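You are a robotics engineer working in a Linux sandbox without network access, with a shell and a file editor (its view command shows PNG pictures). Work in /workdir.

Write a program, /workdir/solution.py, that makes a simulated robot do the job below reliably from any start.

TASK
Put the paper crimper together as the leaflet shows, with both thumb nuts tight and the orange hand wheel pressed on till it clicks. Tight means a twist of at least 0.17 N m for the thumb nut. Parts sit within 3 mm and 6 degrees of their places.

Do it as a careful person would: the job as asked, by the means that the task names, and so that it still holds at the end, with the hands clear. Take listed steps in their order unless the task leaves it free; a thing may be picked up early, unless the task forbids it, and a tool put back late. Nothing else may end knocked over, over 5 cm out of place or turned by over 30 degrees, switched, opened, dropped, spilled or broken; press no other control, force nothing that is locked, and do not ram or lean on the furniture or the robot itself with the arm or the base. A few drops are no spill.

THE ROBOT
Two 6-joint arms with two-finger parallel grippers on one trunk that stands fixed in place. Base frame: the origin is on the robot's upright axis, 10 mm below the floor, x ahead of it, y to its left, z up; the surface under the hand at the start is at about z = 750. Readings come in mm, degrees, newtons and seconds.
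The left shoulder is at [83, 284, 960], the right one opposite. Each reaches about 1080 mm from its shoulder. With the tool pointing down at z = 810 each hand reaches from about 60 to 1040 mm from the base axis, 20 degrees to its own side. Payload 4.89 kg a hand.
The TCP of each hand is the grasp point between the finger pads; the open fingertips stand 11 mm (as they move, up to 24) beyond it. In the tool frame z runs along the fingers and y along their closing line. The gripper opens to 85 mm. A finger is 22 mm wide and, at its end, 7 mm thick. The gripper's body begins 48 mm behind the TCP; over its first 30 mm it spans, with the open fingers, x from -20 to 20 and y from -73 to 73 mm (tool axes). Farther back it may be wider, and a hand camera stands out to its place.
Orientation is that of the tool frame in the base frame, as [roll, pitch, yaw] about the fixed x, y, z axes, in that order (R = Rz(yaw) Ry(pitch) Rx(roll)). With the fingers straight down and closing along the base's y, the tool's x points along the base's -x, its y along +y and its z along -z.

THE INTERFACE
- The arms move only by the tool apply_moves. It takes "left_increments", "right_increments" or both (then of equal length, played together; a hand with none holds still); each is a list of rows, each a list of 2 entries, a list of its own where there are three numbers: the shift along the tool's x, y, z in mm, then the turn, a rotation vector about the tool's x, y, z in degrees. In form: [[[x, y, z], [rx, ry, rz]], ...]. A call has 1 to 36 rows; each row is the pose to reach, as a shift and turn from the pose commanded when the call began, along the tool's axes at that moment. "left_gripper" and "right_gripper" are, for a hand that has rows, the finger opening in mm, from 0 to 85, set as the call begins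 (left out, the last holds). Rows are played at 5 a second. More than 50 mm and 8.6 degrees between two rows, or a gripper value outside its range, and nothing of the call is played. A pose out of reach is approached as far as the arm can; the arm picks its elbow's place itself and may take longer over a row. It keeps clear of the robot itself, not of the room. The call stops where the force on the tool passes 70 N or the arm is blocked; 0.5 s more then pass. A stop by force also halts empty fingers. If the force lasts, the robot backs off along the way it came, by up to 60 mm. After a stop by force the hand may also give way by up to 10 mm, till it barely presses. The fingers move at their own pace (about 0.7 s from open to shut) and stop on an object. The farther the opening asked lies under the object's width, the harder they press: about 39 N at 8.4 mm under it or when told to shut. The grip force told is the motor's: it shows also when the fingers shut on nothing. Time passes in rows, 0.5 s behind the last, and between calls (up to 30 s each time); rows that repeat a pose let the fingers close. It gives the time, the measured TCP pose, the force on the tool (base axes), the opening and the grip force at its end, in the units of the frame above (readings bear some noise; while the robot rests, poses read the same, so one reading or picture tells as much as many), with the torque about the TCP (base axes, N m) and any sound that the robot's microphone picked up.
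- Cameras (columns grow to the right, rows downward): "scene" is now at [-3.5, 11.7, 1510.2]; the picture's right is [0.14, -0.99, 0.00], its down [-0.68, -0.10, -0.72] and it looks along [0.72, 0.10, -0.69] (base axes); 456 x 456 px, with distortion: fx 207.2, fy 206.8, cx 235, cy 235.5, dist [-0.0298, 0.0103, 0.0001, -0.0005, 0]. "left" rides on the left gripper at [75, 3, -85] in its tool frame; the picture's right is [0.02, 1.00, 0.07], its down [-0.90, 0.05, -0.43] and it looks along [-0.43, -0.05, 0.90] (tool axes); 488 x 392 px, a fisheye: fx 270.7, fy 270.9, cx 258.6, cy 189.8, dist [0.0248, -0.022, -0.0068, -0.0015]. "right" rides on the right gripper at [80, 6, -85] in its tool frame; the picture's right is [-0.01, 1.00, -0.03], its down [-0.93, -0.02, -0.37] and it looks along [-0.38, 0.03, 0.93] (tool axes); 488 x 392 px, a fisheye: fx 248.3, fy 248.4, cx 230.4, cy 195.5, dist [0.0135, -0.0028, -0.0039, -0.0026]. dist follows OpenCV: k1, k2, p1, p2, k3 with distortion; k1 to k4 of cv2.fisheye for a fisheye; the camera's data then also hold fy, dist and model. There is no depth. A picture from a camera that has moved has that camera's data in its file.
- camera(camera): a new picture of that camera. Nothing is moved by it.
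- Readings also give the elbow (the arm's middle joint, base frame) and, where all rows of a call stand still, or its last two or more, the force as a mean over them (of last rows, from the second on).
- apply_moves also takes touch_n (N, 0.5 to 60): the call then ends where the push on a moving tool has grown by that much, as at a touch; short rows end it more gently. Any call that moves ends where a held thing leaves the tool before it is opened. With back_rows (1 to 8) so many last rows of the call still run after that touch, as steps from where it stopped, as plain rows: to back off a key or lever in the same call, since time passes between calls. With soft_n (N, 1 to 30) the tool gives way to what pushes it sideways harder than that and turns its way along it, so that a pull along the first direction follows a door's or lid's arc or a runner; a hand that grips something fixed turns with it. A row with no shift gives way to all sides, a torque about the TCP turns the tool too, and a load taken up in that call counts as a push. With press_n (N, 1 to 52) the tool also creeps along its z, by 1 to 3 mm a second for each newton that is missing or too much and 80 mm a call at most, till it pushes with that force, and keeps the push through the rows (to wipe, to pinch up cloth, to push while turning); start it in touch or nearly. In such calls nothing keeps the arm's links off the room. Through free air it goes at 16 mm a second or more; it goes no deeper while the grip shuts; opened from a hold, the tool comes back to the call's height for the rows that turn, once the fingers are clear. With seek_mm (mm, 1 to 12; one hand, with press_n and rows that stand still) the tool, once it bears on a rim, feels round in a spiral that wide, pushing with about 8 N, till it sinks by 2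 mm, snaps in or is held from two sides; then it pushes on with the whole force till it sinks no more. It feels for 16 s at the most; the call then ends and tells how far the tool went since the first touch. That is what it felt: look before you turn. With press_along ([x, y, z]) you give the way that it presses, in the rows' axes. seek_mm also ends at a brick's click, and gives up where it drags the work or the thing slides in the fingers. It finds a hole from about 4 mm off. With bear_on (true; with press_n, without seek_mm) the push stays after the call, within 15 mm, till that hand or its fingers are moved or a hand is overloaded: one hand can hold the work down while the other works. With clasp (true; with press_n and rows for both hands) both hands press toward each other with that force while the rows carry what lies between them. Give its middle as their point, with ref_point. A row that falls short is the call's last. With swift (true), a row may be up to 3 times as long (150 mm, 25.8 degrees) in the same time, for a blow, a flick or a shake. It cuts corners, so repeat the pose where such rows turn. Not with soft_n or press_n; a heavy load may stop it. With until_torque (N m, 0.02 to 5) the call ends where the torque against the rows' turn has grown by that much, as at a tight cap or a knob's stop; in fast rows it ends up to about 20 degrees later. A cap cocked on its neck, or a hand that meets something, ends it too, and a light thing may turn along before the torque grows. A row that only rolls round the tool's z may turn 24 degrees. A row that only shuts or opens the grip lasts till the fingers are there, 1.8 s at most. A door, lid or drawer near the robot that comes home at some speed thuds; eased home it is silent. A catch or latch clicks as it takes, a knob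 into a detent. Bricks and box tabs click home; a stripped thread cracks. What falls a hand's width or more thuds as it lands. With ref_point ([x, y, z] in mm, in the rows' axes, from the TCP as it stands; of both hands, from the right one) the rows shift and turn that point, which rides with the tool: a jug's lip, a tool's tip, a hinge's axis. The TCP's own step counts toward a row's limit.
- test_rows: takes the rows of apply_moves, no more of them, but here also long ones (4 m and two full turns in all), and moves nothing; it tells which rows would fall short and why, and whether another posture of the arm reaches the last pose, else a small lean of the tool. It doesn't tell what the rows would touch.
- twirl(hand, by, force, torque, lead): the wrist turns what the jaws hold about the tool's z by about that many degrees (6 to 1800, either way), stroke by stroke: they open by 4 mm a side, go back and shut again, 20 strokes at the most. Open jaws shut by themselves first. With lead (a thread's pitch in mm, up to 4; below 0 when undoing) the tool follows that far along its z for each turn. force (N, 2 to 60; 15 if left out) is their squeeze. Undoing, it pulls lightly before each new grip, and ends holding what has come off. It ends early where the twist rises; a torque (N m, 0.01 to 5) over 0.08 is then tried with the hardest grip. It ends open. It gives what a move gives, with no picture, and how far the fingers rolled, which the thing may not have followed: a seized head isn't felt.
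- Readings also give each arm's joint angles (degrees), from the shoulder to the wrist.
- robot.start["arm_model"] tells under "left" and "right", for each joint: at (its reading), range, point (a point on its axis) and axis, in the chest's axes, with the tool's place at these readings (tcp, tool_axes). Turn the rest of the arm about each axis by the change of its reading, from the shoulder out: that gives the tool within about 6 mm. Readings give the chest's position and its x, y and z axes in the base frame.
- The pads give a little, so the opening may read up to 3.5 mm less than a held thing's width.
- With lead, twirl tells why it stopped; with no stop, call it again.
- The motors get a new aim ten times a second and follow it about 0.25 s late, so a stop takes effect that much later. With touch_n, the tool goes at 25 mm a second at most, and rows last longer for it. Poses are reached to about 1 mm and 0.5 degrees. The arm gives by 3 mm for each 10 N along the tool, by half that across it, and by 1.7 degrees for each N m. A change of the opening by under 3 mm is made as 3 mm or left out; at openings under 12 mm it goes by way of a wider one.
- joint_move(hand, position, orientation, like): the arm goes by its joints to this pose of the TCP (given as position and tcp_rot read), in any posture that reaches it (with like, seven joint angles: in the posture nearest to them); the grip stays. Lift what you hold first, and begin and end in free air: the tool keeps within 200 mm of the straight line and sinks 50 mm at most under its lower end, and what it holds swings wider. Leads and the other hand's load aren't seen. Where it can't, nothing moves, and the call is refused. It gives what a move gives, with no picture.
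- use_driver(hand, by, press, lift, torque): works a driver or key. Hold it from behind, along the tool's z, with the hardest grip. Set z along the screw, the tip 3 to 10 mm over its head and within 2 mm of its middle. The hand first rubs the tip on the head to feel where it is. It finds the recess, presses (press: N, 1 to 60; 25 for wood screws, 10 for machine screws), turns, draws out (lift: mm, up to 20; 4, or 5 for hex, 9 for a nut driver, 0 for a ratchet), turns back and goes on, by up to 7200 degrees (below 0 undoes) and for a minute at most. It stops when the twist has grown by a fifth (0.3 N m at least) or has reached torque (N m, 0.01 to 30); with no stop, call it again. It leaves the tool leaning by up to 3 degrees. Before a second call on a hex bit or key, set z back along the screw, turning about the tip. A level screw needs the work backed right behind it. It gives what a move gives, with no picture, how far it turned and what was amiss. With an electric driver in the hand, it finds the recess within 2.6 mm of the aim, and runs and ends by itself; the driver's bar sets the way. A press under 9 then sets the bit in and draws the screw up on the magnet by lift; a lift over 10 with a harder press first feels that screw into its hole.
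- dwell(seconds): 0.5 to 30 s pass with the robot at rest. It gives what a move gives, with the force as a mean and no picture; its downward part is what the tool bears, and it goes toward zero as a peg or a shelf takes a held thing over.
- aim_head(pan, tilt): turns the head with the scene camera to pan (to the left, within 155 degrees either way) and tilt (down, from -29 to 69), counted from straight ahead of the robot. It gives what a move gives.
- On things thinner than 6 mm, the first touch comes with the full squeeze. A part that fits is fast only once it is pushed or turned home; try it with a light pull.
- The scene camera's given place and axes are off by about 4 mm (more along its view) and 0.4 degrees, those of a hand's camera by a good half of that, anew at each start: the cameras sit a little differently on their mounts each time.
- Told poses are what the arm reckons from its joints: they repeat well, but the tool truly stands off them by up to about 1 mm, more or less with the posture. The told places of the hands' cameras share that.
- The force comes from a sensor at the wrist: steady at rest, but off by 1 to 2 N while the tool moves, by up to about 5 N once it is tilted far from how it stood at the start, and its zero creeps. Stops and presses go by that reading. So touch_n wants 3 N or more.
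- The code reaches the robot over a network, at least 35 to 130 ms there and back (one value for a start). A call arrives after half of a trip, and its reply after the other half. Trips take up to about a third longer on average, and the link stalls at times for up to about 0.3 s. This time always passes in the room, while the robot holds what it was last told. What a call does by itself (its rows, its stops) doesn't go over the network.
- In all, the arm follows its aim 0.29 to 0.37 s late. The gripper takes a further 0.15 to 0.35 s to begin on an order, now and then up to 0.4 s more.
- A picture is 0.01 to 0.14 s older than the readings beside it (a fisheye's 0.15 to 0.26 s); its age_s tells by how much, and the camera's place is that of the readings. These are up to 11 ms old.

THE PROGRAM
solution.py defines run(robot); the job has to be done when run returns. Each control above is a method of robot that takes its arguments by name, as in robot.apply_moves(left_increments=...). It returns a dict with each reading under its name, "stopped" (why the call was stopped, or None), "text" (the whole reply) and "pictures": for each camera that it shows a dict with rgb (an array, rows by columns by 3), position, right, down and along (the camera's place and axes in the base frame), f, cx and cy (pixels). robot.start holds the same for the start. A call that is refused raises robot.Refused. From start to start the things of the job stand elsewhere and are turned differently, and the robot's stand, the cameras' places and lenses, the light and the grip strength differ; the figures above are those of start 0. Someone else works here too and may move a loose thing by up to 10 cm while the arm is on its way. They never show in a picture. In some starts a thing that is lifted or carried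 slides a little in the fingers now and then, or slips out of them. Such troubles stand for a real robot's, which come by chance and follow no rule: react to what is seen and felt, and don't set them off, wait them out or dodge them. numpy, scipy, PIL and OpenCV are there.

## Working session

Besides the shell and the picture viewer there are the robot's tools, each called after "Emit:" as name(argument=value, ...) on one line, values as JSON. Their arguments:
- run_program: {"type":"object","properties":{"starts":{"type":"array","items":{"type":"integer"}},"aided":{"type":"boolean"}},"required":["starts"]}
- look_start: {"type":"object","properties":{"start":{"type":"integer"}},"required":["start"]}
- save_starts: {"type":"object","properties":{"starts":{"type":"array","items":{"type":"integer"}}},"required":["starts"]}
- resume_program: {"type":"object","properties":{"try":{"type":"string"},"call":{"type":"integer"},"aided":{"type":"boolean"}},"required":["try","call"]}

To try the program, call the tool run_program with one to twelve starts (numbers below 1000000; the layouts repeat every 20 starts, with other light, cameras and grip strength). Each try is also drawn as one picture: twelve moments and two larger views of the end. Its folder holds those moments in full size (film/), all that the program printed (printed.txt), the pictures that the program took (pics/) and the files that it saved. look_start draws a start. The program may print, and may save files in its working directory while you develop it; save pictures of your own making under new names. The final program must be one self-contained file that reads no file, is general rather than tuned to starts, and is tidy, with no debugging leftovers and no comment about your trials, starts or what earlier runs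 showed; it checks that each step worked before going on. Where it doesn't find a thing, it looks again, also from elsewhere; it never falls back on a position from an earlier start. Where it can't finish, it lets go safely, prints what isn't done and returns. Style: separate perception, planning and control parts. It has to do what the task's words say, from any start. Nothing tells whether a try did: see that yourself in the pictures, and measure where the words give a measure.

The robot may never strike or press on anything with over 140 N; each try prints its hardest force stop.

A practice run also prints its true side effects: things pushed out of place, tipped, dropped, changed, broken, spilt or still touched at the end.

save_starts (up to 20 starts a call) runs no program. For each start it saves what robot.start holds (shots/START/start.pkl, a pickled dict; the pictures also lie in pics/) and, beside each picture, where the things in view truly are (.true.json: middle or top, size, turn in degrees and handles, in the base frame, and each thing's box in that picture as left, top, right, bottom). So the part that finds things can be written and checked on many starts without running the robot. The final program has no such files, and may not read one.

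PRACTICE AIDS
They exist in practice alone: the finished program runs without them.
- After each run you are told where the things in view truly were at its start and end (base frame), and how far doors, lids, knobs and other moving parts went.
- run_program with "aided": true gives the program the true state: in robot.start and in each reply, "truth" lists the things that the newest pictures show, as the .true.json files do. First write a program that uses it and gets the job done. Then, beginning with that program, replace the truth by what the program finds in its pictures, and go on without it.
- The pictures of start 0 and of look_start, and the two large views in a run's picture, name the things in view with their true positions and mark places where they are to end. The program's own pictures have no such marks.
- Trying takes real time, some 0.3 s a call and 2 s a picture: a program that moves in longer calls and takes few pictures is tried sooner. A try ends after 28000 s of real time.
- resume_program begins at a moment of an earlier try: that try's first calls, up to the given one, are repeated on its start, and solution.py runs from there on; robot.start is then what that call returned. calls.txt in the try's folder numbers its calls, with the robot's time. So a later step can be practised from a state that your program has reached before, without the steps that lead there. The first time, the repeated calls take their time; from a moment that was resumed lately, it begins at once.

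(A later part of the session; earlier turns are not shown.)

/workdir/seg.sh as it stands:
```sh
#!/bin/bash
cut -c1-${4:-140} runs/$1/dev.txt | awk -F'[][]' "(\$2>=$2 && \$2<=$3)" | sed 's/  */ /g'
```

```bash
cd /workdir && cat src/40_planning.py src/50_control.py
```

```text
# ======================================================================================
# Planning: how to take a part, and where to lay it down
# ======================================================================================

DOWN = np.diag([-1.0, 1.0, -1.0])
HOVER = 55.0  # how far before a grip the hand stops to look
RELEASE = 5.5  # how much the fingers open to let go
MOST_LEAN = 62.0
WRIST = 142.0  # behind the TCP


class Setback(Exception):
    """A step did not work out. Its weight is how many tries it counts for."""

    weight = 1


class NotFound(Setback):
    """A whole search was in vain."""

    weight = 5


class OutOfReach(Setback):
    """A hand did not get all the way."""


def pointing(yaw, tilt=0.0):
    """Tool axes: fingers down, tilted toward the camera's side, and the whole turned about the upright."""
    return turn(yaw * Z) @ turn(tilt * Y) @ DOWN


def lean_and_yaw(axes):
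    """Tool axes as a turn about the upright followed by a lean (a level rotation vector)."""
    lean = unit(np.cross(-Z, axes[:, 2])) * angle_between(-Z, axes[:, 2])
    return lean, heading((turn(-lean) @ axes @ DOWN)[:, 0])


def lean_of(tool):
    return angle_between(tool[:3, 2], -Z)


def backed(tool, distance):
    return tool @ pose(-distance * Z)


class Grip:
    """A way to hold a part: the tool's pose in the part's axes, and the width between the fingers."""

    def __init__(self, kind, pinch, flip, tilt, depth, aside):
        self.width = float(kind.size @ pinch)
        axes = pointing(heading(pinch) - 90 + flip, tilt)
        self.tool = pose(axes @ (aside, 0, depth - tip_reach(self.width)), axes)
        self.underhand = tilt == 180
        bite = depth + kind.shape.solids[0].hi[2]
        self.cost = abs(aside) * (0.25 if kind.long else 0.6) - 0.7 * depth + 2 * max(5 - bite, 0) + max(8 - bite, 0)


def grips(kind, pinches, flips, tilts, asides):
    """All grips with these closing lines, hand turns, tilts and places along the part, at each useful depth."""
    deepest = 3 if kind.name in (NUT, WHEEL) else 7
    shallowest = 5 if kind.roller else 3 - kind.shape.solids[0].hi[2]
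    depths = [depth for depth in (7, 5, 3, 1.5, 0, -1.5) if shallowest <= depth <= deepest]
    return [Grip(kind, *choice) for choice in itertools.product(pinches, flips, tilts, depths, asides)]


class Pick:
    """A grip on a part where it lies; for a part to be laid down again, also the tool's pose there."""

    def __init__(self, part, twin, grip, cost):
        self.part, self.pose, self.grip, self.cost = part, part.pose @ twin, grip, cost
        self.tool = self.pose @ grip.tool
        self.opening, self.goal = None, None


class Room:
    """How much room a hand has among the things on the bench."""

    def __init__(self, bench, but=None):
        self.bench, self.points = bench, bench.skin(but)
        self.back_edge = BOARD_HALF[1] * bench.scale
        self.free_up_to = max(self.back_edge + 45, carry(inverse(bench.board), bench.skin())[:, 1].max() + 4)

    def around(self, tool, opening):
        shape = hand_shape(round(opening))
        skin = carry(inverse(self.bench.board) @ tool, shape.skin)
        height = skin[:, 2] + BOARD_THICKNESS * self.bench.scale
        # The leaflet stands behind the board, perhaps askew, and leans back.
        leaflet = self.back_edge + 30 - 0.09 * np.abs(skin[:, 0]) + 0.62 * height
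        before_leaflet = np.maximum(leaflet, self.free_up_to) - skin[:, 1]
        room = min(height.min(), before_leaflet.min(), self.bench.board_shape.solids[0].distance(skin).min())
        return room if room < 0 else min(room, shape.distance(carry(inverse(tool), self.points)).min())

    def on_the_way(self, tool, opening):
        room = math.inf
        for distance in (0, 20, HOVER):
            room = room if room < 0 else min(room, self.around(backed(tool, distance), opening))
        return room

    def free_spots(self, side):
        """Places on the board near its middle or toward that side, the most open ones first."""
        xs, ys = -side * fenced(0, 250, 15) if side else fenced(-60, 60, 15), fenced(-125, 40, 15)
        spots = carry(self.bench.board, self.bench.scale * lattice(xs, ys, [0]).reshape(-1, 3))
        reach = np.linalg.norm(spots[:, None, :2] - self.points[None, ::3, :2], axis=-1)
        return spots[np.argsort(-(reach - 0.5 * (self.points[::3, 2] - spots[0, 2])).min(1))]


class Planner:
    """Chooses grips and places, from what is known of the bench."""

    def __init__(self, bench):
        self.bench = bench
        self.tried, self.reachable = [], {}

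    def arm_gets_there(self, hand, tool):
        """Asks the robot, once for poses that are much alike."""
        key = (hand.arm, *np.rint(tool[:3, 3] / 30), *np.rint(tool[:3, :3] * 8).ravel())
        if key not in self.reachable:
            hover = backed(tool, HOVER)
            self.reachable[key] = hand.can_reach(moved(hover, 110 * Z), hover, moved(tool, -10 * X))
        return self.reachable[key]

    def within_reach(self, hand, tool):
        outward = unit((tool[:3, 3] - hand.shoulder) * (1, 1, 0))
        return (lean_of(tool) < MOST_LEAN and tool[:3, 2] @ outward > -0.6 and abs(hand.wrist_turn(tool)) < 160
                and backed(tool, WRIST + 100)[0, 3] > 150)

    def for_seat(self, hand, part, seat):
        """The best pick with which the hand can also bring the part into its seat, if there is one."""
        kind, room = part.kind, Room(self.bench, part)
        flips, tilts = ([0], [-25]) if kind.name == WHEEL else ([0, 180], [0])
        asides = (0, -8, 8, -16, 16, -24, 24) if kind.long else (0,)
        picks = []
        for grip in grips(kind, kind.pinches, flips, tilts, asides):
            tool = self.bench.frame @ seat @ grip.tool
            spare = room.on_the_way(tool, grip.width + RELEASE)
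            if spare > 0.3 and abs(hand.wrist_turn(tool)) < 160:
                cost = grip.cost + 1.2 * max(3.5 - spare, 0) + abs(hand.wrist_turn(tool)) / 50 + grip.width / 3
                picks += [Pick(part, twin, grip, cost) for twin in kind.twins]
        return self._best(hand, room, picks)

    def for_turning(self, hand, part):
        """For a flat, long part that lies upside down, the best pick that leaves room for the other hand's fingers."""
        kind, most = part.kind, part.kind.size[0] / 4
        asides = [aside for aside in fenced(-most, most, 9) if abs(aside) + most > 32 and not kind.roller]
        picks = [Pick(part, pose(), grip, grip.cost) for grip in grips(kind, [Y], (0, 180), [180], asides)]
        return self._best(hand, Room(self.bench, part), picks)

    def meeting(self, giver, kind, held):
        """The giving hand's pose for a handover, and the other hand's pose in the part's axes."""
        tool = pose(self.bench.board[:3, 3] * (1, 0, 1) + (-90, 0, 240), pointing(-90 * giver.side, -75))
        end = pose(-math.copysign(kind.size[0] / 4, inverse(held)[0, 3]) * X)
        holds = [end @ Grip(kind, Y, flip, -30, 3, 0).tool for flip in (0, 180)]
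        return tool, min(holds, key=lambda hold: lean_of(tool @ held @ hold))

    def for_laying(self, hand, part, side):
        """The best pick with which to lay the part on a free spot, as near to its right way up as can be."""
        kind, room = part.kind, Room(self.bench, part)
        asides = (0, -12, 12, -24, 24) if kind.long else (0, -4, 4, -8, 8)
        for face in kind.faces:
            choice = [grip for grip in grips(kind, kind.pinches, (0, 180), range(0, 360, 15), asides)
                      if lean_of(pose(axes=face) @ grip.tool) < MOST_LEAN]
            picks = [Pick(part, twin, grip, grip.cost + lean_of(pose(axes=face) @ grip.tool) / 10)
                     for grip in choice for twin in kind.twins]
            goal = functools.lru_cache(None)(lambda g: self.laying(hand, room, kind, face, g.tool, g.width, side))
            pick = self._best(hand, room, picks, lambda pick: goal(pick.grip) is not None)
            if pick is not None:
                pick.goal = goal(pick.grip)
                return pick
        return None

    def laying(self, hand, room, kind, face, hold, width, side):
        """A tool pose that sets a part, held so, on this face on a free spot, if there is one."""
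        for spot in room.free_spots(side)[:12:3]:
            lying = pose(self.bench.resting(kind.shape, face, spot[None])[0], self.bench.board[:3, :3] @ face)
            places = [moved(lying, vector=yaw * Z) for yaw in range(0, 360, 30)]
            for place in sorted(places, key=lambda p: abs(hand.wrist_turn(p @ hold))):
                if (self.within_reach(hand, place @ hold) and room.on_the_way(place @ hold, width + RELEASE) > 1.0
                        and kind.shape.distance(carry(inverse(place), room.points)).min() > 6
                        and self.bench.past_edge(carry(place, kind.shape.skin)).max() < 0
                        and self.arm_gets_there(hand, place @ hold)):
                    return place @ hold
        return None

    def way_up(self, pick):
        """The first shift of a gripped part: straight up, or out from under what overhangs it."""
        shape, room = pick.part.kind.shape, Room(self.bench, pick.part)

        def clearance(shift):
            steps = [shift / 2] + [shift + height * Z for height in range(0, 100, 6)]
            return min(shape.distance(carry(inverse(pick.pose), room.points - step)).min() for step in steps)

        if clearance(12 * Z) < -2 and pick.part.seat is None:
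            for length, yaw in itertools.product((12, 24, 36, 48), range(0, 360, 30)):
                shift = turn(yaw * Z) @ (length, 0, 6)
                if (clearance(shift) > 0.5 and all(room.around(moved(pick.tool, step), pick.grip.width) > 0.5
                                                   for step in (shift / 2, shift, shift + 25 * Z, shift + 50 * Z))):
                    return shift
        return 12 * Z

    def for_dragging(self, hand, part):
        """A pose for the shut fingertips on the part's top, and the shift that draws it into the open."""
        shape, room = part.kind.shape, Room(self.bench, part)
        skin = carry(part.pose, shape.skin)
        in_the_way = room.points[room.points[:, 2] > skin[:, 2].min() + 3]

        def hindrance(shift):
            free = [shape.distance(carry(inverse(part.pose), in_the_way - shift / n)).min() for n in (4, 2, 1)]
            climb = (self.bench.floor(skin + shift) - skin[:, 2]).max()
            return 10 * max(climb, 0) + max(self.bench.past_edge(skin + shift).max(), 0) - sum(free)

        top = [*part.place[:2], skin[:, 2].max()]
        ways = range(0, 360, 45)
        leans = [0 * Z] + [turn(yaw * Z) @ X * angle for angle in (20, 40) for yaw in ways]
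        tools = [backed(pose(top, turn(lean) @ pointing(yaw)), tip_reach(0)) for lean in leans for yaw in ways]
        shifts = [turn(yaw * Z) @ X * length for yaw in range(0, 360, 30) for length in (20, 40)]
        for shift, tool in itertools.product(sorted(shifts, key=hindrance)[:6], tools):
            if (self.within_reach(hand, tool)
                    and all(room.around(moved(tool, step), 0) > 1 for step in (60 * Z, 30 * Z, 0 * Z, shift / 2, shift))
                    and self.arm_gets_there(hand, tool)):
                return tool, shift
        return None, None

    def _best(self, hand, room, picks, acceptable=lambda pick: True):
        """The cheapest pick for which there is room, with its opening set."""
        picks = [pick for pick in picks if pick.tool[2, 2] < -0.4 and self.within_reach(hand, pick.tool)]
        for pick in picks:
            pick.cost += lean_of(pick.tool) / 8 + abs(hand.wrist_turn(pick.tool)) / 100
            pick.cost += 2 * (np.trace(hand.pose[:3, :3].T @ pick.tool[:3, :3]) < 2.97)
            pick.cost += 4 * sum(max(gap(pick.tool, tool)) < 6 for tool in self.tried)
        best, least = None, math.inf
        for pick in sorted(picks, key=lambda pick: pick.cost):
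            if pick.cost >= least:
                break
            for slack in (14, 9, 5):
                opening = min(pick.grip.width + slack, 85)
                spare = min(room.around(pick.tool, pick.grip.width), room.on_the_way(pick.tool, opening))
                cost = pick.cost + 1.2 * max(3 - spare, 0) + (14 - slack) / 5
                if spare > 0.7 and cost < least and self.arm_gets_there(hand, pick.tool) and acceptable(pick):
                    best, least, pick.opening = pick, cost, opening
        return best


# ======================================================================================
# Control: one hand's moves and senses
# ======================================================================================

WIDE_OPEN = 85.0
FULL_SQUEEZE = 7.5  # mm over which the grip grows to its full strength
GIVE = np.array([0.15, 0.15, 0.3])  # mm that an arm yields per newton along its tool's axes


class Link:
    """The robot, with its latest readings and all that it has heard."""

    def __init__(self, robot):
        self.robot, self.readings, self.sounds = robot, robot.start, []

    def do(self, action, **arguments):
        """Tells whether the robot stopped before the action's end."""
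        try:
            self.readings = getattr(self.robot, action)(**arguments)
        except self.robot.Refused as refusal:
            raise Setback(f"the robot refused: {refusal}") from refusal
        if self.readings.get("heard"):
            self.sounds.append(str(self.readings["heard"]))
        return bool(self.readings["stopped"])

    def picture(self, camera):
        return self.robot.camera(camera=camera)["pictures"][camera]


class Hand:
    """One arm with its gripper and its camera."""

    def __init__(self, link, arm):
        self.link, self.arm = link, arm
        self.name, self.side = (("left", 1), ("right", -1))[arm]
        start = link.robot.start
        model = start["arm_model"][self.name]
        self.shoulder = np.add(model["point"][0], start["chest position"])
        # How far the wrist stands beside the plane in which the arm bends.
        self.crank = np.subtract(model["point"][6], model["point"][0]) @ model["axis"][1]
        self.offset, self.mount_error = np.zeros(3), np.eye(4)
        self.mount = inverse(self.pose) @ told_camera(start["pictures"][self.name])
        self.strength = 39.0  # N, read anew whenever the fingers shut
        self.way_out = None  # where to go first when the hand is next called away

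    def reading(self, name):
        return np.array(self.link.readings[f"{self.name}_{name}"], float)

    @property
    def pose(self):
        axes = Rotation.from_euler("xyz", self.reading("tcp_rot"), degrees=True).as_matrix()
        return pose(self.offset + self.reading("position"), axes)

    @property
    def opening(self):
        return float(np.clip(self.reading("grip_width"), 0, WIDE_OPEN))

    @property
    def force(self):
        return self.reading("wrist_force")

    def wrist_turn(self, tool):
        """How far the wrist stands from the middle of its range at this pose."""
        out = (backed(tool, WRIST)[:3, 3] - self.shoulder)[:2]
        plane = heading(out) - math.degrees(math.asin(np.clip(self.crank / np.linalg.norm(out), -1, 1)))
        across = turn(plane * Z)[:, 1] @ tool[:3, :3]
        return -math.degrees(math.atan2(across[0], across[1]))

    def way(self, start, goal, step, angle_step=7):
        """Poses along a straight line, the wrist turning by way of the middle of its range."""
        (lean0, yaw0), (lean1, yaw1) = lean_and_yaw(start[:3, :3]), lean_and_yaw(goal[:3, :3])
        swing = self.wrist_turn(goal) - self.wrist_turn(start)
        swing += wrap(yaw1 - yaw0 - swing)
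        angle = math.hypot(swing, np.linalg.norm(lean1 - lean0))
        count = max(1, math.ceil(gap(start, goal)[0] / step), math.ceil(angle / angle_step))
        return [pose(start[:3, 3] + t * (goal[:3, 3] - start[:3, 3]),
                     turn(lean0 + t * (lean1 - lean0)) @ pointing(yaw0 + t * swing))
                for t in np.arange(1, count + 1) / count]

    def rows(self, poses):
        back = inverse(self.pose)
        return [[(back @ p)[:3, 3].tolist(), turn_vector((back @ p)[:3, :3]).tolist()] for p in poses]

    def can_reach(self, *goals):
        """Whether the arm could go from here through these poses."""
        poses = [self.pose]
        for goal in goals:
            poses += self.way(poses[-1], goal, 200, 40)
        reply = self.link.robot.test_rows(**{self.name + "_increments": self.rows(poses[1:])})
        log('reach', goals[-1], reply["text"])
        return "short" not in reply["text"]

    def play(self, poses, opening=None, **options):
        """Goes through the poses. Tells whether the robot stopped on the way."""
        for first in range(0, len(poses), 30):
            batch = poses[first:first + 30]
            arguments = {self.name + "_increments": self.rows(self.way(self.pose, batch[0], 48)[:-1] + batch)}
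            if opening is not None:
                arguments[self.name + "_gripper"] = float(np.clip(opening, 0, WIDE_OPEN))
            if self.link.do("apply_moves", **arguments, **options):
                return True
            if max(gap(self.pose, batch[-1])) > 20:
                break
        return False

    def go(self, *goals, step=40.0, rest=1, opening=None):
        """Moves through free air, by straight lines from goal to goal."""
        poses = [self.pose]
        for goal in goals:
            poses += self.way(poses[-1], goal, step) + [goal]
        stopped = self.play(poses[1:] + [goals[-1]] * (rest - 1), opening)
        distance, angle = gap(self.pose, goals[-1])
        if stopped:
            raise Setback(f"the {self.name} hand was stopped: {self.link.readings['stopped']}")
        if distance > 8 or angle > 4:
            raise OutOfReach(f"the {self.name} hand fell short by {distance:.0f} mm and {angle:.0f} degrees")

    def settle(self, goal):
        """Moves a short way, and makes up for what the arm falls short by."""
        for _ in range(3):
            distance, angle = gap(self.pose, goal)
            if distance < 0.2 and angle < 0.15:
                break
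            self.go(goal, step=10, rest=2)

    def feel(self, shift, force, step=2.0):
        """Moves until the push grows by that force. Tells whether it did."""
        goal = moved(self.pose, shift)
        return self.play(self.way(self.pose, goal, step) + [goal], touch_n=force)

    def seek(self, way):
        """Bears on lightly and feels round in a small spiral till what is held sinks in."""
        self.play([self.pose] * 2, press_n=8, seek_mm=3, press_along=(way @ self.pose[:3, :3]).tolist())

    def rub(self, way, shifts):
        """Bears on lightly and goes through these shifts."""
        poses = [moved(self.pose, shift) for shift in shifts]
        self.play(poses, press_n=6, press_along=(way @ self.pose[:3, :3]).tolist())

    def wiggle(self, way, across):
        self.rub(way, [share * across for share in [*np.sin(fenced(0, 2 * np.pi, 0.25)), 0, 0]])

    def centre(self, across):
        """Eases off, moves what is held to both ends of its play, and then to the middle between them."""
        ends = []
        for shift in (2.5 * across + 1.5 * Z, -5 * across):
            self.play([moved(self.pose, share * shift) for share in (0.3, 0.6, 1, 1)])
            ends.append(self.pose[:3, 3] @ across)
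        for _ in range(4):
            miss = np.mean(ends) - self.pose[:3, 3] @ across
            if abs(miss) > 0.6:
                self.play([moved(self.pose, miss * across)] * 2)
        log('centre', np.array(ends) - self.pose[:3, 3] @ across)

    def grip(self, opening):
        self.play([self.pose], opening)
        self.rest()
        if opening == 0:
            self.strength = float(self.reading("finger_force"))

    def clasp(self, width, force):
        """Grips a thing of about this width with about this force, if the hand has that much."""
        wide, force = self.opening, min(force, self.strength)
        opening = width - 1 - FULL_SQUEEZE * force / self.strength
        self.grip(opening)
        excess = self.reading("finger_force") - force
        if abs(excess) > 5:
            self.grip(wide)
            self.grip(opening + FULL_SQUEEZE * excess / self.strength)

    def wrench(self, width, force, enough):
        """Grips a nut from above, bears on it and turns it by steps till the twist is enough. Gives the most twist."""
        idle = []
        for _ in range(4):
            self.rest()
            idle.append(self.reading("moment")[2])
        self.clasp(width, force)
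        self.play([moved(self.pose, -depth * Z) for depth in (2, 4, 6, 6)])
        twists, most = [0.0] * 3, 0.0
        ff = []
        while len(twists) < 18 and most < enough:
            self.play([self.pose @ spin(angle * Z) for angle in (1.5, 3, 3)])
            twists.append(self.reading("moment")[2] - np.mean(idle))
            most = max(most, np.mean(twists[-4:]), np.mean(twists[-2:]) - 0.1)  # the readings are noisy
            ff.append(int(self.reading("finger_force")))
        log('twist', self.strength, np.round(twists[3:], 2).tolist(), min(ff), max(ff), self.force)
        self.play([moved(self.pose, 6 * Z)] * 2)
        return most

    def rest(self):
        self.link.do("dwell", seconds=0.5)

    def aiming(self, target, distance, axes):
        """The tool pose with these axes whose camera looks at the target from that far."""
        return pose(target - axes @ carry(self.mount, distance * Z), axes)

    def look(self):
        self.rest()
        data = self.link.picture(self.name)
        camera = moved(told_camera(data) @ self.mount_error, self.offset)
        return View(Picture(data), camera, [(gripper_shape(self.opening), self.pose)])
```

```bash
cd /workdir && ls runs/049_start901 && ./seg.sh 049_start901 560 760 170 | head -120
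```

```text
calls.txt
dev.txt
film
film.png
log.pkl
pics
printed.txt
solution.py
[560] held thumb nut [-0.1 0.3 0. ] [0. 0. 0.] sup 0.78 w 21.8
[560] stands 0.90 1.54 0.29
[565] held thumb nut [0.1 0.3 0. ] [0. 0. 0.] sup 0.79 w 22.2
[570] insert thumb nut (0, 0) short 4.8 [ 0.3 -1. 2.3]
[575] twirl 1086.0 ['fingers rolled: 1100.0', 'strokes: 7']
[576] twirl 1145.0 ['fingers rolled: 665.0', 'strokes: 6', 'stopped: the twist at the wrist rose to the torque asked for']
[606] twist 72.80 [-0.06, 0.04, 0.06, 0.04, 0.06, 0.04, 0.1, 0.28, 0.34, 0.18, 0.18, 0.18, 0.2, 0.18, 0.16] 21 27 [-0.9 -1.9 7.9]
[639] twist 72.80 [0.15, 0.13, 0.05, 0.03, -0.05, -0.0, 0.1, 0.2, 0.11, 0.21, 0.21, 0.3, 0.23, 0.32, 0.28] 21 38 [-1.3 -2.4 10.3]
[649] frame [0. 2.3] -0.6 sup 0.79
[649] seated feed plate sup 0.38 [-0.6 -0.4 -2.4] [ 0.8 -2.4 -0.5] -1.0
[649] seated thumb nut sup 0.88 [-0. 0. -0.2] [-0.8 0. 0. ] -0.2
[649] seated feed plate sup 0.38 [-0.6 -0.4 -2.4] [ 0.8 -2.4 -0.5] -1.0
[656] frame [-0. -0.4] 0.1 sup 0.81
[656] seated feed plate sup 0.44 [-1. -1.1 6.1] [ 1.4 -1.9 -0.3] 7.2
[656] seated feed plate sup 0.37 [-1.1 -0.2 -0.5] [1.6 1.3 0. ] 0.3
[656] !! thumb nut: the feed plate is not seen in its seat
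[656] ATTEMPT feed plate t 1264.0 cpu 55
[662] frame [-0.3 0.1] -0.1 sup 0.73
[662] at seat 0.49 [-5.8 -1.7 11. ]
[677] seek feed plate [679.6 89.4 743.7] 0 sup 0.55 tilt 168
[677] bed feed plate [0. 0. 0.8] [-6.5 5.1 -0. ] 6.1
[677] seek feed plate [679. 89.2 744.2] 1 sup 0.53 tilt 169
[677] bed feed plate [ 0. 0. -0.] [-5.2 5.4 -0. ] 4.5
[677] seek feed plate [610.3 46.5 823.7] 2 sup 0.48 tilt 123
[677] seek feed plate [ 606.5 -116.3 836.2] 2 sup 0.60 tilt 57
[677] bed feed plate [ 0. 0. -67.8] [ 5.4 -6.6 -0. ] 72.7
[677] seek feed plate [ 606.4 -116.5 836.3] 2 sup 0.58 tilt 58
[677] bed feed plate [ 0. 0. -70.7] [ 4.8 -6.1 0. ] 75.0
[685] unreachable [ 337.5 -148.2 769.4] [ 186.5 -228.6 940.5] row 2, 3, 4 (row 2: the arm would meet the robot's body; shor
[692] check feed plate [ 606.5 -116.3 836.2] sup 0.21 0.26 [-11.8 -2.3 -4.8] [-94.7 38.7 144.8]
[692] bed feed plate [ 0. 0. -63.6] [ 5.1 -6.8 0. ] 68.5
[692] !! feed plate: it is not where it was
[692] ATTEMPT feed plate t 1323.1 cpu 79
[699] frame [ 0.4 -0.2] 0.0 sup 0.76
[699] at seat 0.43 [-10. -5.8 -2.8]
[714] seek feed plate [679.4 85.5 742.1] 0 sup 0.49 tilt 172
[714] seek feed plate [675.9 79.1 748. ] 1 sup 0.53 tilt 168
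[714] bed feed plate [ 0. 0. -3.3] [2.1 6. 0. ] 6.4
[714] seek feed plate [588.6 -28.5 832.2] 2 sup 0.50 tilt 132
[714] seek feed plate [607.7 -20.2 811.7] 2 sup 0.46 tilt 128
[714] seek feed plate [486.7 1.5 777.6] 2 sup 0.70 tilt 75
[725] bed feed plate [ 0. 0. -2.2] [0.1 6. 0. ] 3.1
[731] lies 0.68 1.08 0.41
[733] closed 42.50 69.08
[735] !! feed plate: the fingers did not close on it squarely
[735] ATTEMPT feed plate t 1414.3 cpu 108
[742] frame [-0.8 0. ] -0.3 sup 0.71
[742] at seat 0.47 [-5.8 -1.7 10.6]
[757] seek feed plate [682.2 90. 741. ] 0 sup 0.52 tilt 166
[757] bed feed plate [0. 0. 4.2] [-5. 5.4 -0. ] 8.6
[757] seek feed plate [678.5 78.5 745.1] 1 sup 0.54 tilt 171
[757] bed feed plate [ 0. 0. -1.2] [-1.5 5.9 0. ] 3.6
[757] seek feed plate [605.8 27.1 832.4] 2 sup 0.47 tilt 123
[757] seek feed plate [607.3 -84.3 827.7] 2 sup 0.59 tilt 128
[757] bed feed plate [ 0. 0. -53.7] [ 7.9 -3. -0. ] 58.5
[757] seek feed plate [ 610.7 -120.6 831.4] 2 sup 0.56 tilt 56
[757] bed feed plate [ 0. 0. -60.3] [ 3.7 -7.6 -0. ] 64.9
[757] seek feed plate [484.3 2.3 777.5] 2 sup 0.81 tilt 83
[757] bed feed plate [ 0. 0. -1.5] [0.3 6. 0. ] 2.3
```

```bash
cd /workdir && ./seg.sh 049_start901 470 560 170 | head -40; sed -n 570,645p runs/049_start901/calls.txt | cut -c1-170; cat lib.py | head -60; ls runs/049_start901/pics | sed -n 1,400p | awk -F_ '$1>=540 && $1<=700' | tr '\n' ' '
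```

```text
[471] frame [0.5 0. ] -0.3 sup 0.74
[471] seated bridge sup 0.74 [-0.4 -0.4 0.5] [-0.2 0.5 0.5] 1.2
[471] ATTEMPT thumb nut t 746.2 cpu 51
[484] lies 0.85 0.32 0.06
[486] TAKE thumb nut right [398.6 -12.8 756. ] lean 0 hold [ 0. 0. 20.8] open 38 w 23.8/23.7 err [-0.5 0.2 -0.3] 
[488] held thumb nut [-0.4 0.4 0. ] [ 0. 0. -0.] sup 0.83 w 23.8
[492] held thumb nut [-0.5 -0.1 0. ] [-0. 0. 0.] sup 0.86 w 23.8
[492] stands 0.88 1.53 0.47
[497] held thumb nut [-0.1 -0. 0. ] [-0. 0. 0.] sup 0.88 w 23.8
[502] insert thumb nut (0, 0) short 4.7 [ 0.4 -0.8 1.6]
[508] twirl 858.2 ['fingers rolled: 1110.0', 'strokes: 7']
[509] twirl 927.5 ['fingers rolled: 721.0', 'strokes: 7', 'stopped: the twist at the wrist rose to the torque asked for']
[530] twist 72.80 [0.06, 0.12, 0.16, 0.16, 0.19, 0.25, 0.29, 0.3, 0.26] 25 30 [ 1.7 -2.2 7.4]
[540] frame [ 0.9 -0.5] -0.5 sup 0.74
[540] seated thumb nut sup 0.79 [-0.1 -0.4 0.6] [-0.4 0.2 0. ] 0.6
[540] ATTEMPT thumb nut t 972.9 cpu 52
[552] lies 0.93 0.49 0.02
[554] TAKE thumb nut right [ 417.1 -227.6 756. ] lean 0 hold [ 0. 0. 20.8] open 38 w 22.2/23.7 err [ 0.1 -0.2 0.6] 
[556] held thumb nut [-0.3 0. -0. ] [ 0. -0. 0.] sup 0.91 w 22.2
[560] held thumb nut [-0.1 0.3 0. ] [0. 0. 0.] sup 0.78 w 21.8
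[560] stands 0.90 1.54 0.29
570 1014.2 s apply_moves
571 1015.9 s apply_moves
572 1017.0 s dwell
573 1018.4 s apply_moves
574 1019.7 s apply_moves
575 1086.0 s twirl
576 1145.0 s twirl
577 1149.9 s apply_moves
578 1151.2 s apply_moves
579 1152.5 s apply_moves
580 1153.8 s apply_moves
581 1154.9 s dwell
582 1156.0 s dwell
583 1157.1 s dwell
584 1158.2 s dwell
585 1159.9 s apply_moves
586 1161.0 s dwell
587 1162.3 s apply_moves
588 1163.4 s dwell
589 1164.7 s apply_moves
590 1165.8 s dwell
591 1167.3 s apply_moves
592 1168.7 s apply_moves
593 1170.0 s apply_moves
594 1171.3 s apply_moves
595 1172.6 s apply_moves
596 1173.9 s apply_moves
597 1175.2 s apply_moves
598 1176.5 s apply_moves
599 1177.9 s apply_moves
600 1179.2 s apply_moves
601 1181.1 s apply_moves
602 1182.4 s apply_moves
603 1183.7 s apply_moves
604 1185.0 s apply_moves
605 1186.3 s apply_moves
606 1187.7 s apply_moves
607 1189.7 s apply_moves
608 1192.3 s apply_moves
609 1193.4 s dwell
610 1195.7 s apply_moves
611 1197.0 s apply_moves
612 1198.3 s apply_moves
613 1199.7 s apply_moves
614 1200.8 s dwell
615 1201.9 s dwell
616 1203.0 s dwell
617 1204.1 s dwell
618 1206.2 s apply_moves
619 1207.3 s dwell
620 1208.6 s apply_moves
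621 1209.7 s dwell
622 1211.0 s apply_moves
623 1212.1 s dwell
624 1213.6 s apply_moves
625 1215.0 s apply_moves
626 1216.3 s apply_moves
627 1217.6 s apply_moves
628 1218.9 s apply_moves
629 1220.2 s apply_moves
630 1222.2 s apply_moves
631 1223.5 s apply_moves
632 1224.8 s apply_moves
633 1226.1 s apply_moves
634 1227.4 s apply_moves
635 1228.7 s apply_moves
636 1230.0 s apply_moves
637 1231.3 s apply_moves
638 1233.3 s apply_moves
639 1234.6 s apply_moves
640 1235.7 s apply_moves
641 1237.0 s apply_moves
642 1238.1 s dwell
643 1241.2 s apply_moves
644 1243.5 s apply_moves
645 1244.6 s dwell
import glob,pickle,time,sys
for f in sorted(glob.glob('/workdir/src/*.py')): exec(compile(open(f).read(),f,'exec'))
from cam import grid, Cam
np.set_printoptions(precision=2,suppress=True,linewidth=170)
STARTS=[0,1,2,3,5,6,7,8,9,11,14,16,19]
def load(s):
    return pickle.load(open(f'/workdir/runs/{"009" if s==0 else "010"}_start{s}/log.pkl','rb'))
def rawview(v): return View(Picture(v['data']),told_camera(v['data']),[(gripper_shape(v['w']),v['tool'])])
def truthk(D): return [t for t in D['truth'] if 'board' in t['name']][0]['size'][0]/660
def getcal(s):
    c=pickle.load(open(f'/workdir/cal/{s}.pkl','rb')); cal=Calibration(c['frame'],c['scale']); cal.mounts,cal.offsets=c['mounts'],c['offsets']; return cal
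def draw(view,items,C,w=60,ppm=4,gain=.7):
    z=unit(C-view.eye); x=-view.camera[:3,0]; x=unit(x-z*(x@z)); y=np.cross(z,x); d=np.linalg.norm(C-view.eye)
    w,h=(w,w) if np.isscalar(w) else w
    u,v=np.meshgrid((np.arange(int(w*ppm))-w*ppm/2)/ppm,(np.arange(int(h*ppm))-h*ppm/2)/ppm)
    im=sample(view.picture.rgb,view.project(C+u[...,None]*x+v[...,None]*y),cv2.INTER_CUBIC); im=(255*(im/255.)**gain).astype(np.uint8)
    for it,col in zip(items,[(255,0,0),(0,255,0),(255,255,0)]*9):
        q=Outline(view,*it).points-view.eye; q=q/(q@z)[:,None]*d
        for a,b in zip(q@x*ppm+w*ppm/2,q@y*ppm+h*ppm/2):
            a,b=int(round(a)),int(round(b))
            if 0<=a<im.shape[1] and 0<=b<im.shape[0]: im[b,a]=col
    return im
def truthpose_err(part,T,k):
    c=carry(part.pose,(part.kind.shape.lo+part.kind.shape.hi)/2)
    t=min([t for t in T if t['name'] not in('leaflet','blue project board')],key=lambda t:np.linalg.norm(c-t['centre']))
    return t,np.linalg.norm(c-t['centre'])
def log(*a): pass
def loadrun(r):
    d=glob.glob('/workdir/runs/%s*'%r)[0]; return pickle.load(open(d+'/log.pkl','rb'))
def mkview(v,withload=True):
    p=Picture.__new__(Picture); p.__dict__.update(v['pic'])
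    view=View(p,v['camera'],[(gripper_shape(v['w']),v['tool'])])
    ld=v['state']['load']
    if ld and withload:
        K={k.name:k for k in kit(v['state']['scale'])}; view=view.past([(K[ld[1]].shape,v['tool']@ld[2])])
    return view
def mkbench(st):
    b=Bench(st['board'],st['frame'],st['scale']); K=b.K={k.name:k for k in b.kinds}
    b.loose=[Part(K[n],p) for n,p in st['loose']]; b.fitted=[(K[n],K[n].seats[i]) for n,i in st['fitted']]
    return b
class FakeHand(Hand):
    def __init__(self,d,p=None): self.__dict__.update(d); self._p=pose((450,300*self.side,1040),DOWN) if p is None else p
    pose=property(lambda s:s._p)
    def can_reach(self,*g): return True
def mkhands(st): return [FakeHand(d) for d in st['hands']]
542_right.json 542_right.png 547_right.json 547_right.png 589_right.json 589_right.png 592_right.json 592_right.png 597_right.json 597_right.png 600_right.json 600_right.png 605_right.json 605_right.png 609_right.json 609_right.png 613_right.json 613_right.png 618_right.json 618_right.png 
```

```bash
cd /workdir && cat dev.py | head -120; cat t72.py | head -30; cat runs/049_start901/printed.txt | head -40
```

```text
import pickle,time,traceback
np.set_printoptions(precision=1,suppress=True,linewidth=200)
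_f=open('dev.txt','w'); _print=print; G=dict(n=0,views=[],t=0)
def out(*a): _print('[%d]'%G['n'],*a,file=_f,flush=True)
def print(*a): _print('[%d]'%G['n'],*a); out('!!',*a)
def extra(o): return [l for l in o['text'].split('\n') if not l.startswith(('left_','right_','chest','head pan','t:','stops so far')) and 'joints allow' not in l and 'changed by as much' not in l]
_do=Link.do
def do(self,action,**kw):
    G['n']+=1; r=_do(self,action,**kw); ex=extra(self.readings)
    if ex: out('  ',action,self.readings['t'],ex)
    return r
Link.do=do
_pic=Link.picture
def picture(self,c):
    G['n']+=1; r=self.robot.camera(camera=c); G['truth']=r.get('truth'); return r['pictures'][c]
Link.picture=picture
_look=Hand.look
def look(self):
    v=_look(self); j=G['job']; b=j.bench
    G['views'].append(dict(n=G['n'],arm=self.arm,pic={q:getattr(v.picture,q) for q in('rgb','focal','centre','dist','fisheye')},camera=v.camera,tool=self.pose,w=self.opening,state=state(j),truth=G['truth'],joints=self.reading('joint angles'))); return v
Hand.look=look
def state(j):
    b=j.bench
    return dict(board=b.board,frame=b.frame,scale=b.scale,loose=[(p.kind.name,p.pose) for p in b.loose],fitted=[(k.name,[s is x for x in k.seats].index(True)) for k,s in b.fitted],load=j.load and (j.load.hand.arm,j.load.kind.name,j.load.held,j.load.width),hands=[{q:getattr(h,q) for q in('arm','name','side','shoulder','crank','offset','mount_error','mount','strength')} for h in j.hands])
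def dpose(a,b): return '%s %s'%(b[:3,3]-a[:3,3],turn_vector(b[:3,:3]@a[:3,:3].T))
def log(what,*a):
    if what=='check':
        p,f,n=a
        if min(f.support,n.support)<.58 or gap(f.pose,p.pose)[0]>2: out('  check',p.kind.name,p.place,'sup %.2f %.2f'%(f.support,n.support),dpose(p.pose,f.pose))
    elif what=='seek':
        k,seed,th,f=a
        if f.support>.45: out('  seek',k.name,f.pose[:3,3],int(th),'sup %.2f tilt %.0f'%(f.support,angle_between(f.pose[:3,2],Z)))
    elif what=='frame': b,f=a; out('  frame',carry(inverse(b.frame),f.pose[:3,3])[:2],'%.1f sup %.2f'%(turn_vector(f.pose[:3,:3]@b.frame[:3,:3].T)[2],f.support))
    elif what=='seated':
        if a[0].name!=PLATE or a[5]==1 or a[1].support<.7 or a[4]>1.5: out('  seated',a[0].name,'sup %.2f'%a[1].support,dpose(a[3],inverse(a[2])@a[1].pose),'%.1f'%a[4])
    elif what=='held': out('  held',a[0].kind.name,dpose(a[2],a[1].pose),'sup %.2f w %.1f'%(a[1].support,a[0].hand.opening))
    elif what=='cal': out('cal','%.2f'%a[1].support(),a[1].frame[:3,3],'%.4f'%a[1].scale,a[1].mounts.ravel(),a[1].offsets[0],carry(inverse(a[1].frame),a[0].bench.board[:3,3]))
    elif what=='take': j,h,p=a; out('TAKE',p.part.kind.name,h.name,p.part.place,'lean %.0f'%lean_of(p.tool),'hold',inverse(p.grip.tool)[:3,3],'open %.0f w %.1f/%.1f'%(p.opening,h.opening,p.grip.width),'err',carry(inverse(p.tool),h.pose[:3,3]),'LAY' if p.goal is not None else '')
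    elif what=='insert': out('  insert',a[0].load.kind.name,a[1],'short %.1f'%a[2],a[0].load.hand.force)
    elif what=='reach':
        G['n']+=1
        if 'short' in a[1]: out('  unreachable',a[0][:3,3],backed(a[0],242)[:3,3],a[1][28:90])
    elif what=='bed':
        if a[3]>2.2: out('  bed',a[0].name,dpose(a[1],a[2]),'%.1f'%a[3])
    elif what=='way up':
        if a[0][2]<11: out('  way up',a[0])
    elif what=='press': out('  press',a[0].right.force@a[0].bench.frame[:3,:3],a[0].left.force@a[0].bench.frame[:3,:3])
    else: out('  ',what,*['%.2f'%x if isinstance(x,float) else x for x in a])
_att=Job.attempt
def attempt(self,kind):
    G.setdefault('states',{})[G['n']]=state(self); out('ATTEMPT',kind.name,'t',self.link.readings['t'],'cpu %.0f'%time.process_time()); return _att(self,kind)
Job.attempt=attempt
_init=Job.__init__
def restore(self,st,link):
    self.link=link; self.hands=[]
    for d in st['hands']:
        h=Hand.__new__(Hand); h.strength=39.; h.__dict__.update(d); h.link=link; h.way_out=None; self.hands.append(h)
    self.left,self.right=self.hands
    b=self.bench=Bench(st['board'],st['frame'],st['scale']); K={k.name:k for k in b.kinds}
    b.loose=[Part(K[n],p) for n,p in st['loose']]; b.fitted=[(K[n],K[n].seats[i]) for n,i in st['fitted']]
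    self.planner=Planner(b); self.load=None
    self.take_stock=lambda v: None
def init(self,robot):
    G['job']=self
    if 'resume' in G:
        Hand.__init__=lambda *a: None
        _init(self,robot); restore(self,G['resume'],self.link)
    else: _init(self,robot)
Job.__init__=init
_run=run
def run(robot):
    try: _run(robot)
    finally: pickle.dump(dict(views=G['views'],states=G.get('states')),open('log.pkl','wb'))
exec(open('lib.py').read())
ims=[]
for d in sorted(sum([glob.glob('runs/%s*'%p) for p in sys.argv[1:]],[])):
    D=pickle.load(open(d+'/log.pkl','rb')); V={v['n']:v for v in D['views']}; first=None
    for l in open(d+'/dev.txt'):
        if ' TAKE ' in l: first=None
        if '  held ' not in l: continue
        v=V[int(l[1:l.index(']')])]; B=mkbench(v['state']); ld=v['state']['load']; shape=B.K[ld[1]].shape
        own=[mkview(v,False).relative_to(v['tool'])]; before=first.pose if first else ld[2]
        fit=Fit(shape,own,refine(shape,own,before,[1.5,.3,.1,.2,.3,.3]))
        if not first: first=fit; own0=own
        if fit.support<first.support-.1 or gap(fit.pose,before)[0]>1.8:
            places = before[:3, 3] + lattice(fenced(-8, 8, 1), [0], fenced(-8, 10, 1)).reshape(-1, 3)
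            trials = [(turn(angle * Y) @ before[:3, :3], places) for angle in fenced(-18, 18, 3)]
            m=match(shape, own, trials, [3, 0.3, 3, 0.2, 5, 0.3], 2); slid=m.support>fit.support+.11 or gap(fit.pose,before)[0]>1.8
            print(d[5:],v['n'],ld[1],'%.2f %.2f %.2f'%(first.support,fit.support,m.support),'ev %.0f %.0f %.0f'%(first.evidence,fit.evidence,m.evidence),(m.pose[:3,3]-before[:3,3]).round(1),'%.0f'%gap(m.pose,before)[1],'SLID' if slid else '')
            if slid: ims.append(np.vstack([draw(o[0],it,before[:3,3],56,2.8) for o,it in ((own0,[(shape,before)]),(own,[(shape,before),(shape,m.pose)]))]))
while len(ims)%7: ims.append(ims[0]*0)
cv2.imwrite('o.png',np.vstack([np.hstack(ims[i:i+7]) for i in range(0,len(ims),7)])[...,::-1])
[235] white bearing: it is not where it was
[656] thumb nut: the feed plate is not seen in its seat
[692] feed plate: it is not where it was
[735] feed plate: the fingers did not close on it squarely
[980] feed plate: the fingers did not close on it squarely
[1006] Not finished: the feed plate could not be fitted. Still to be fitted: feed plate, hand wheel.
```

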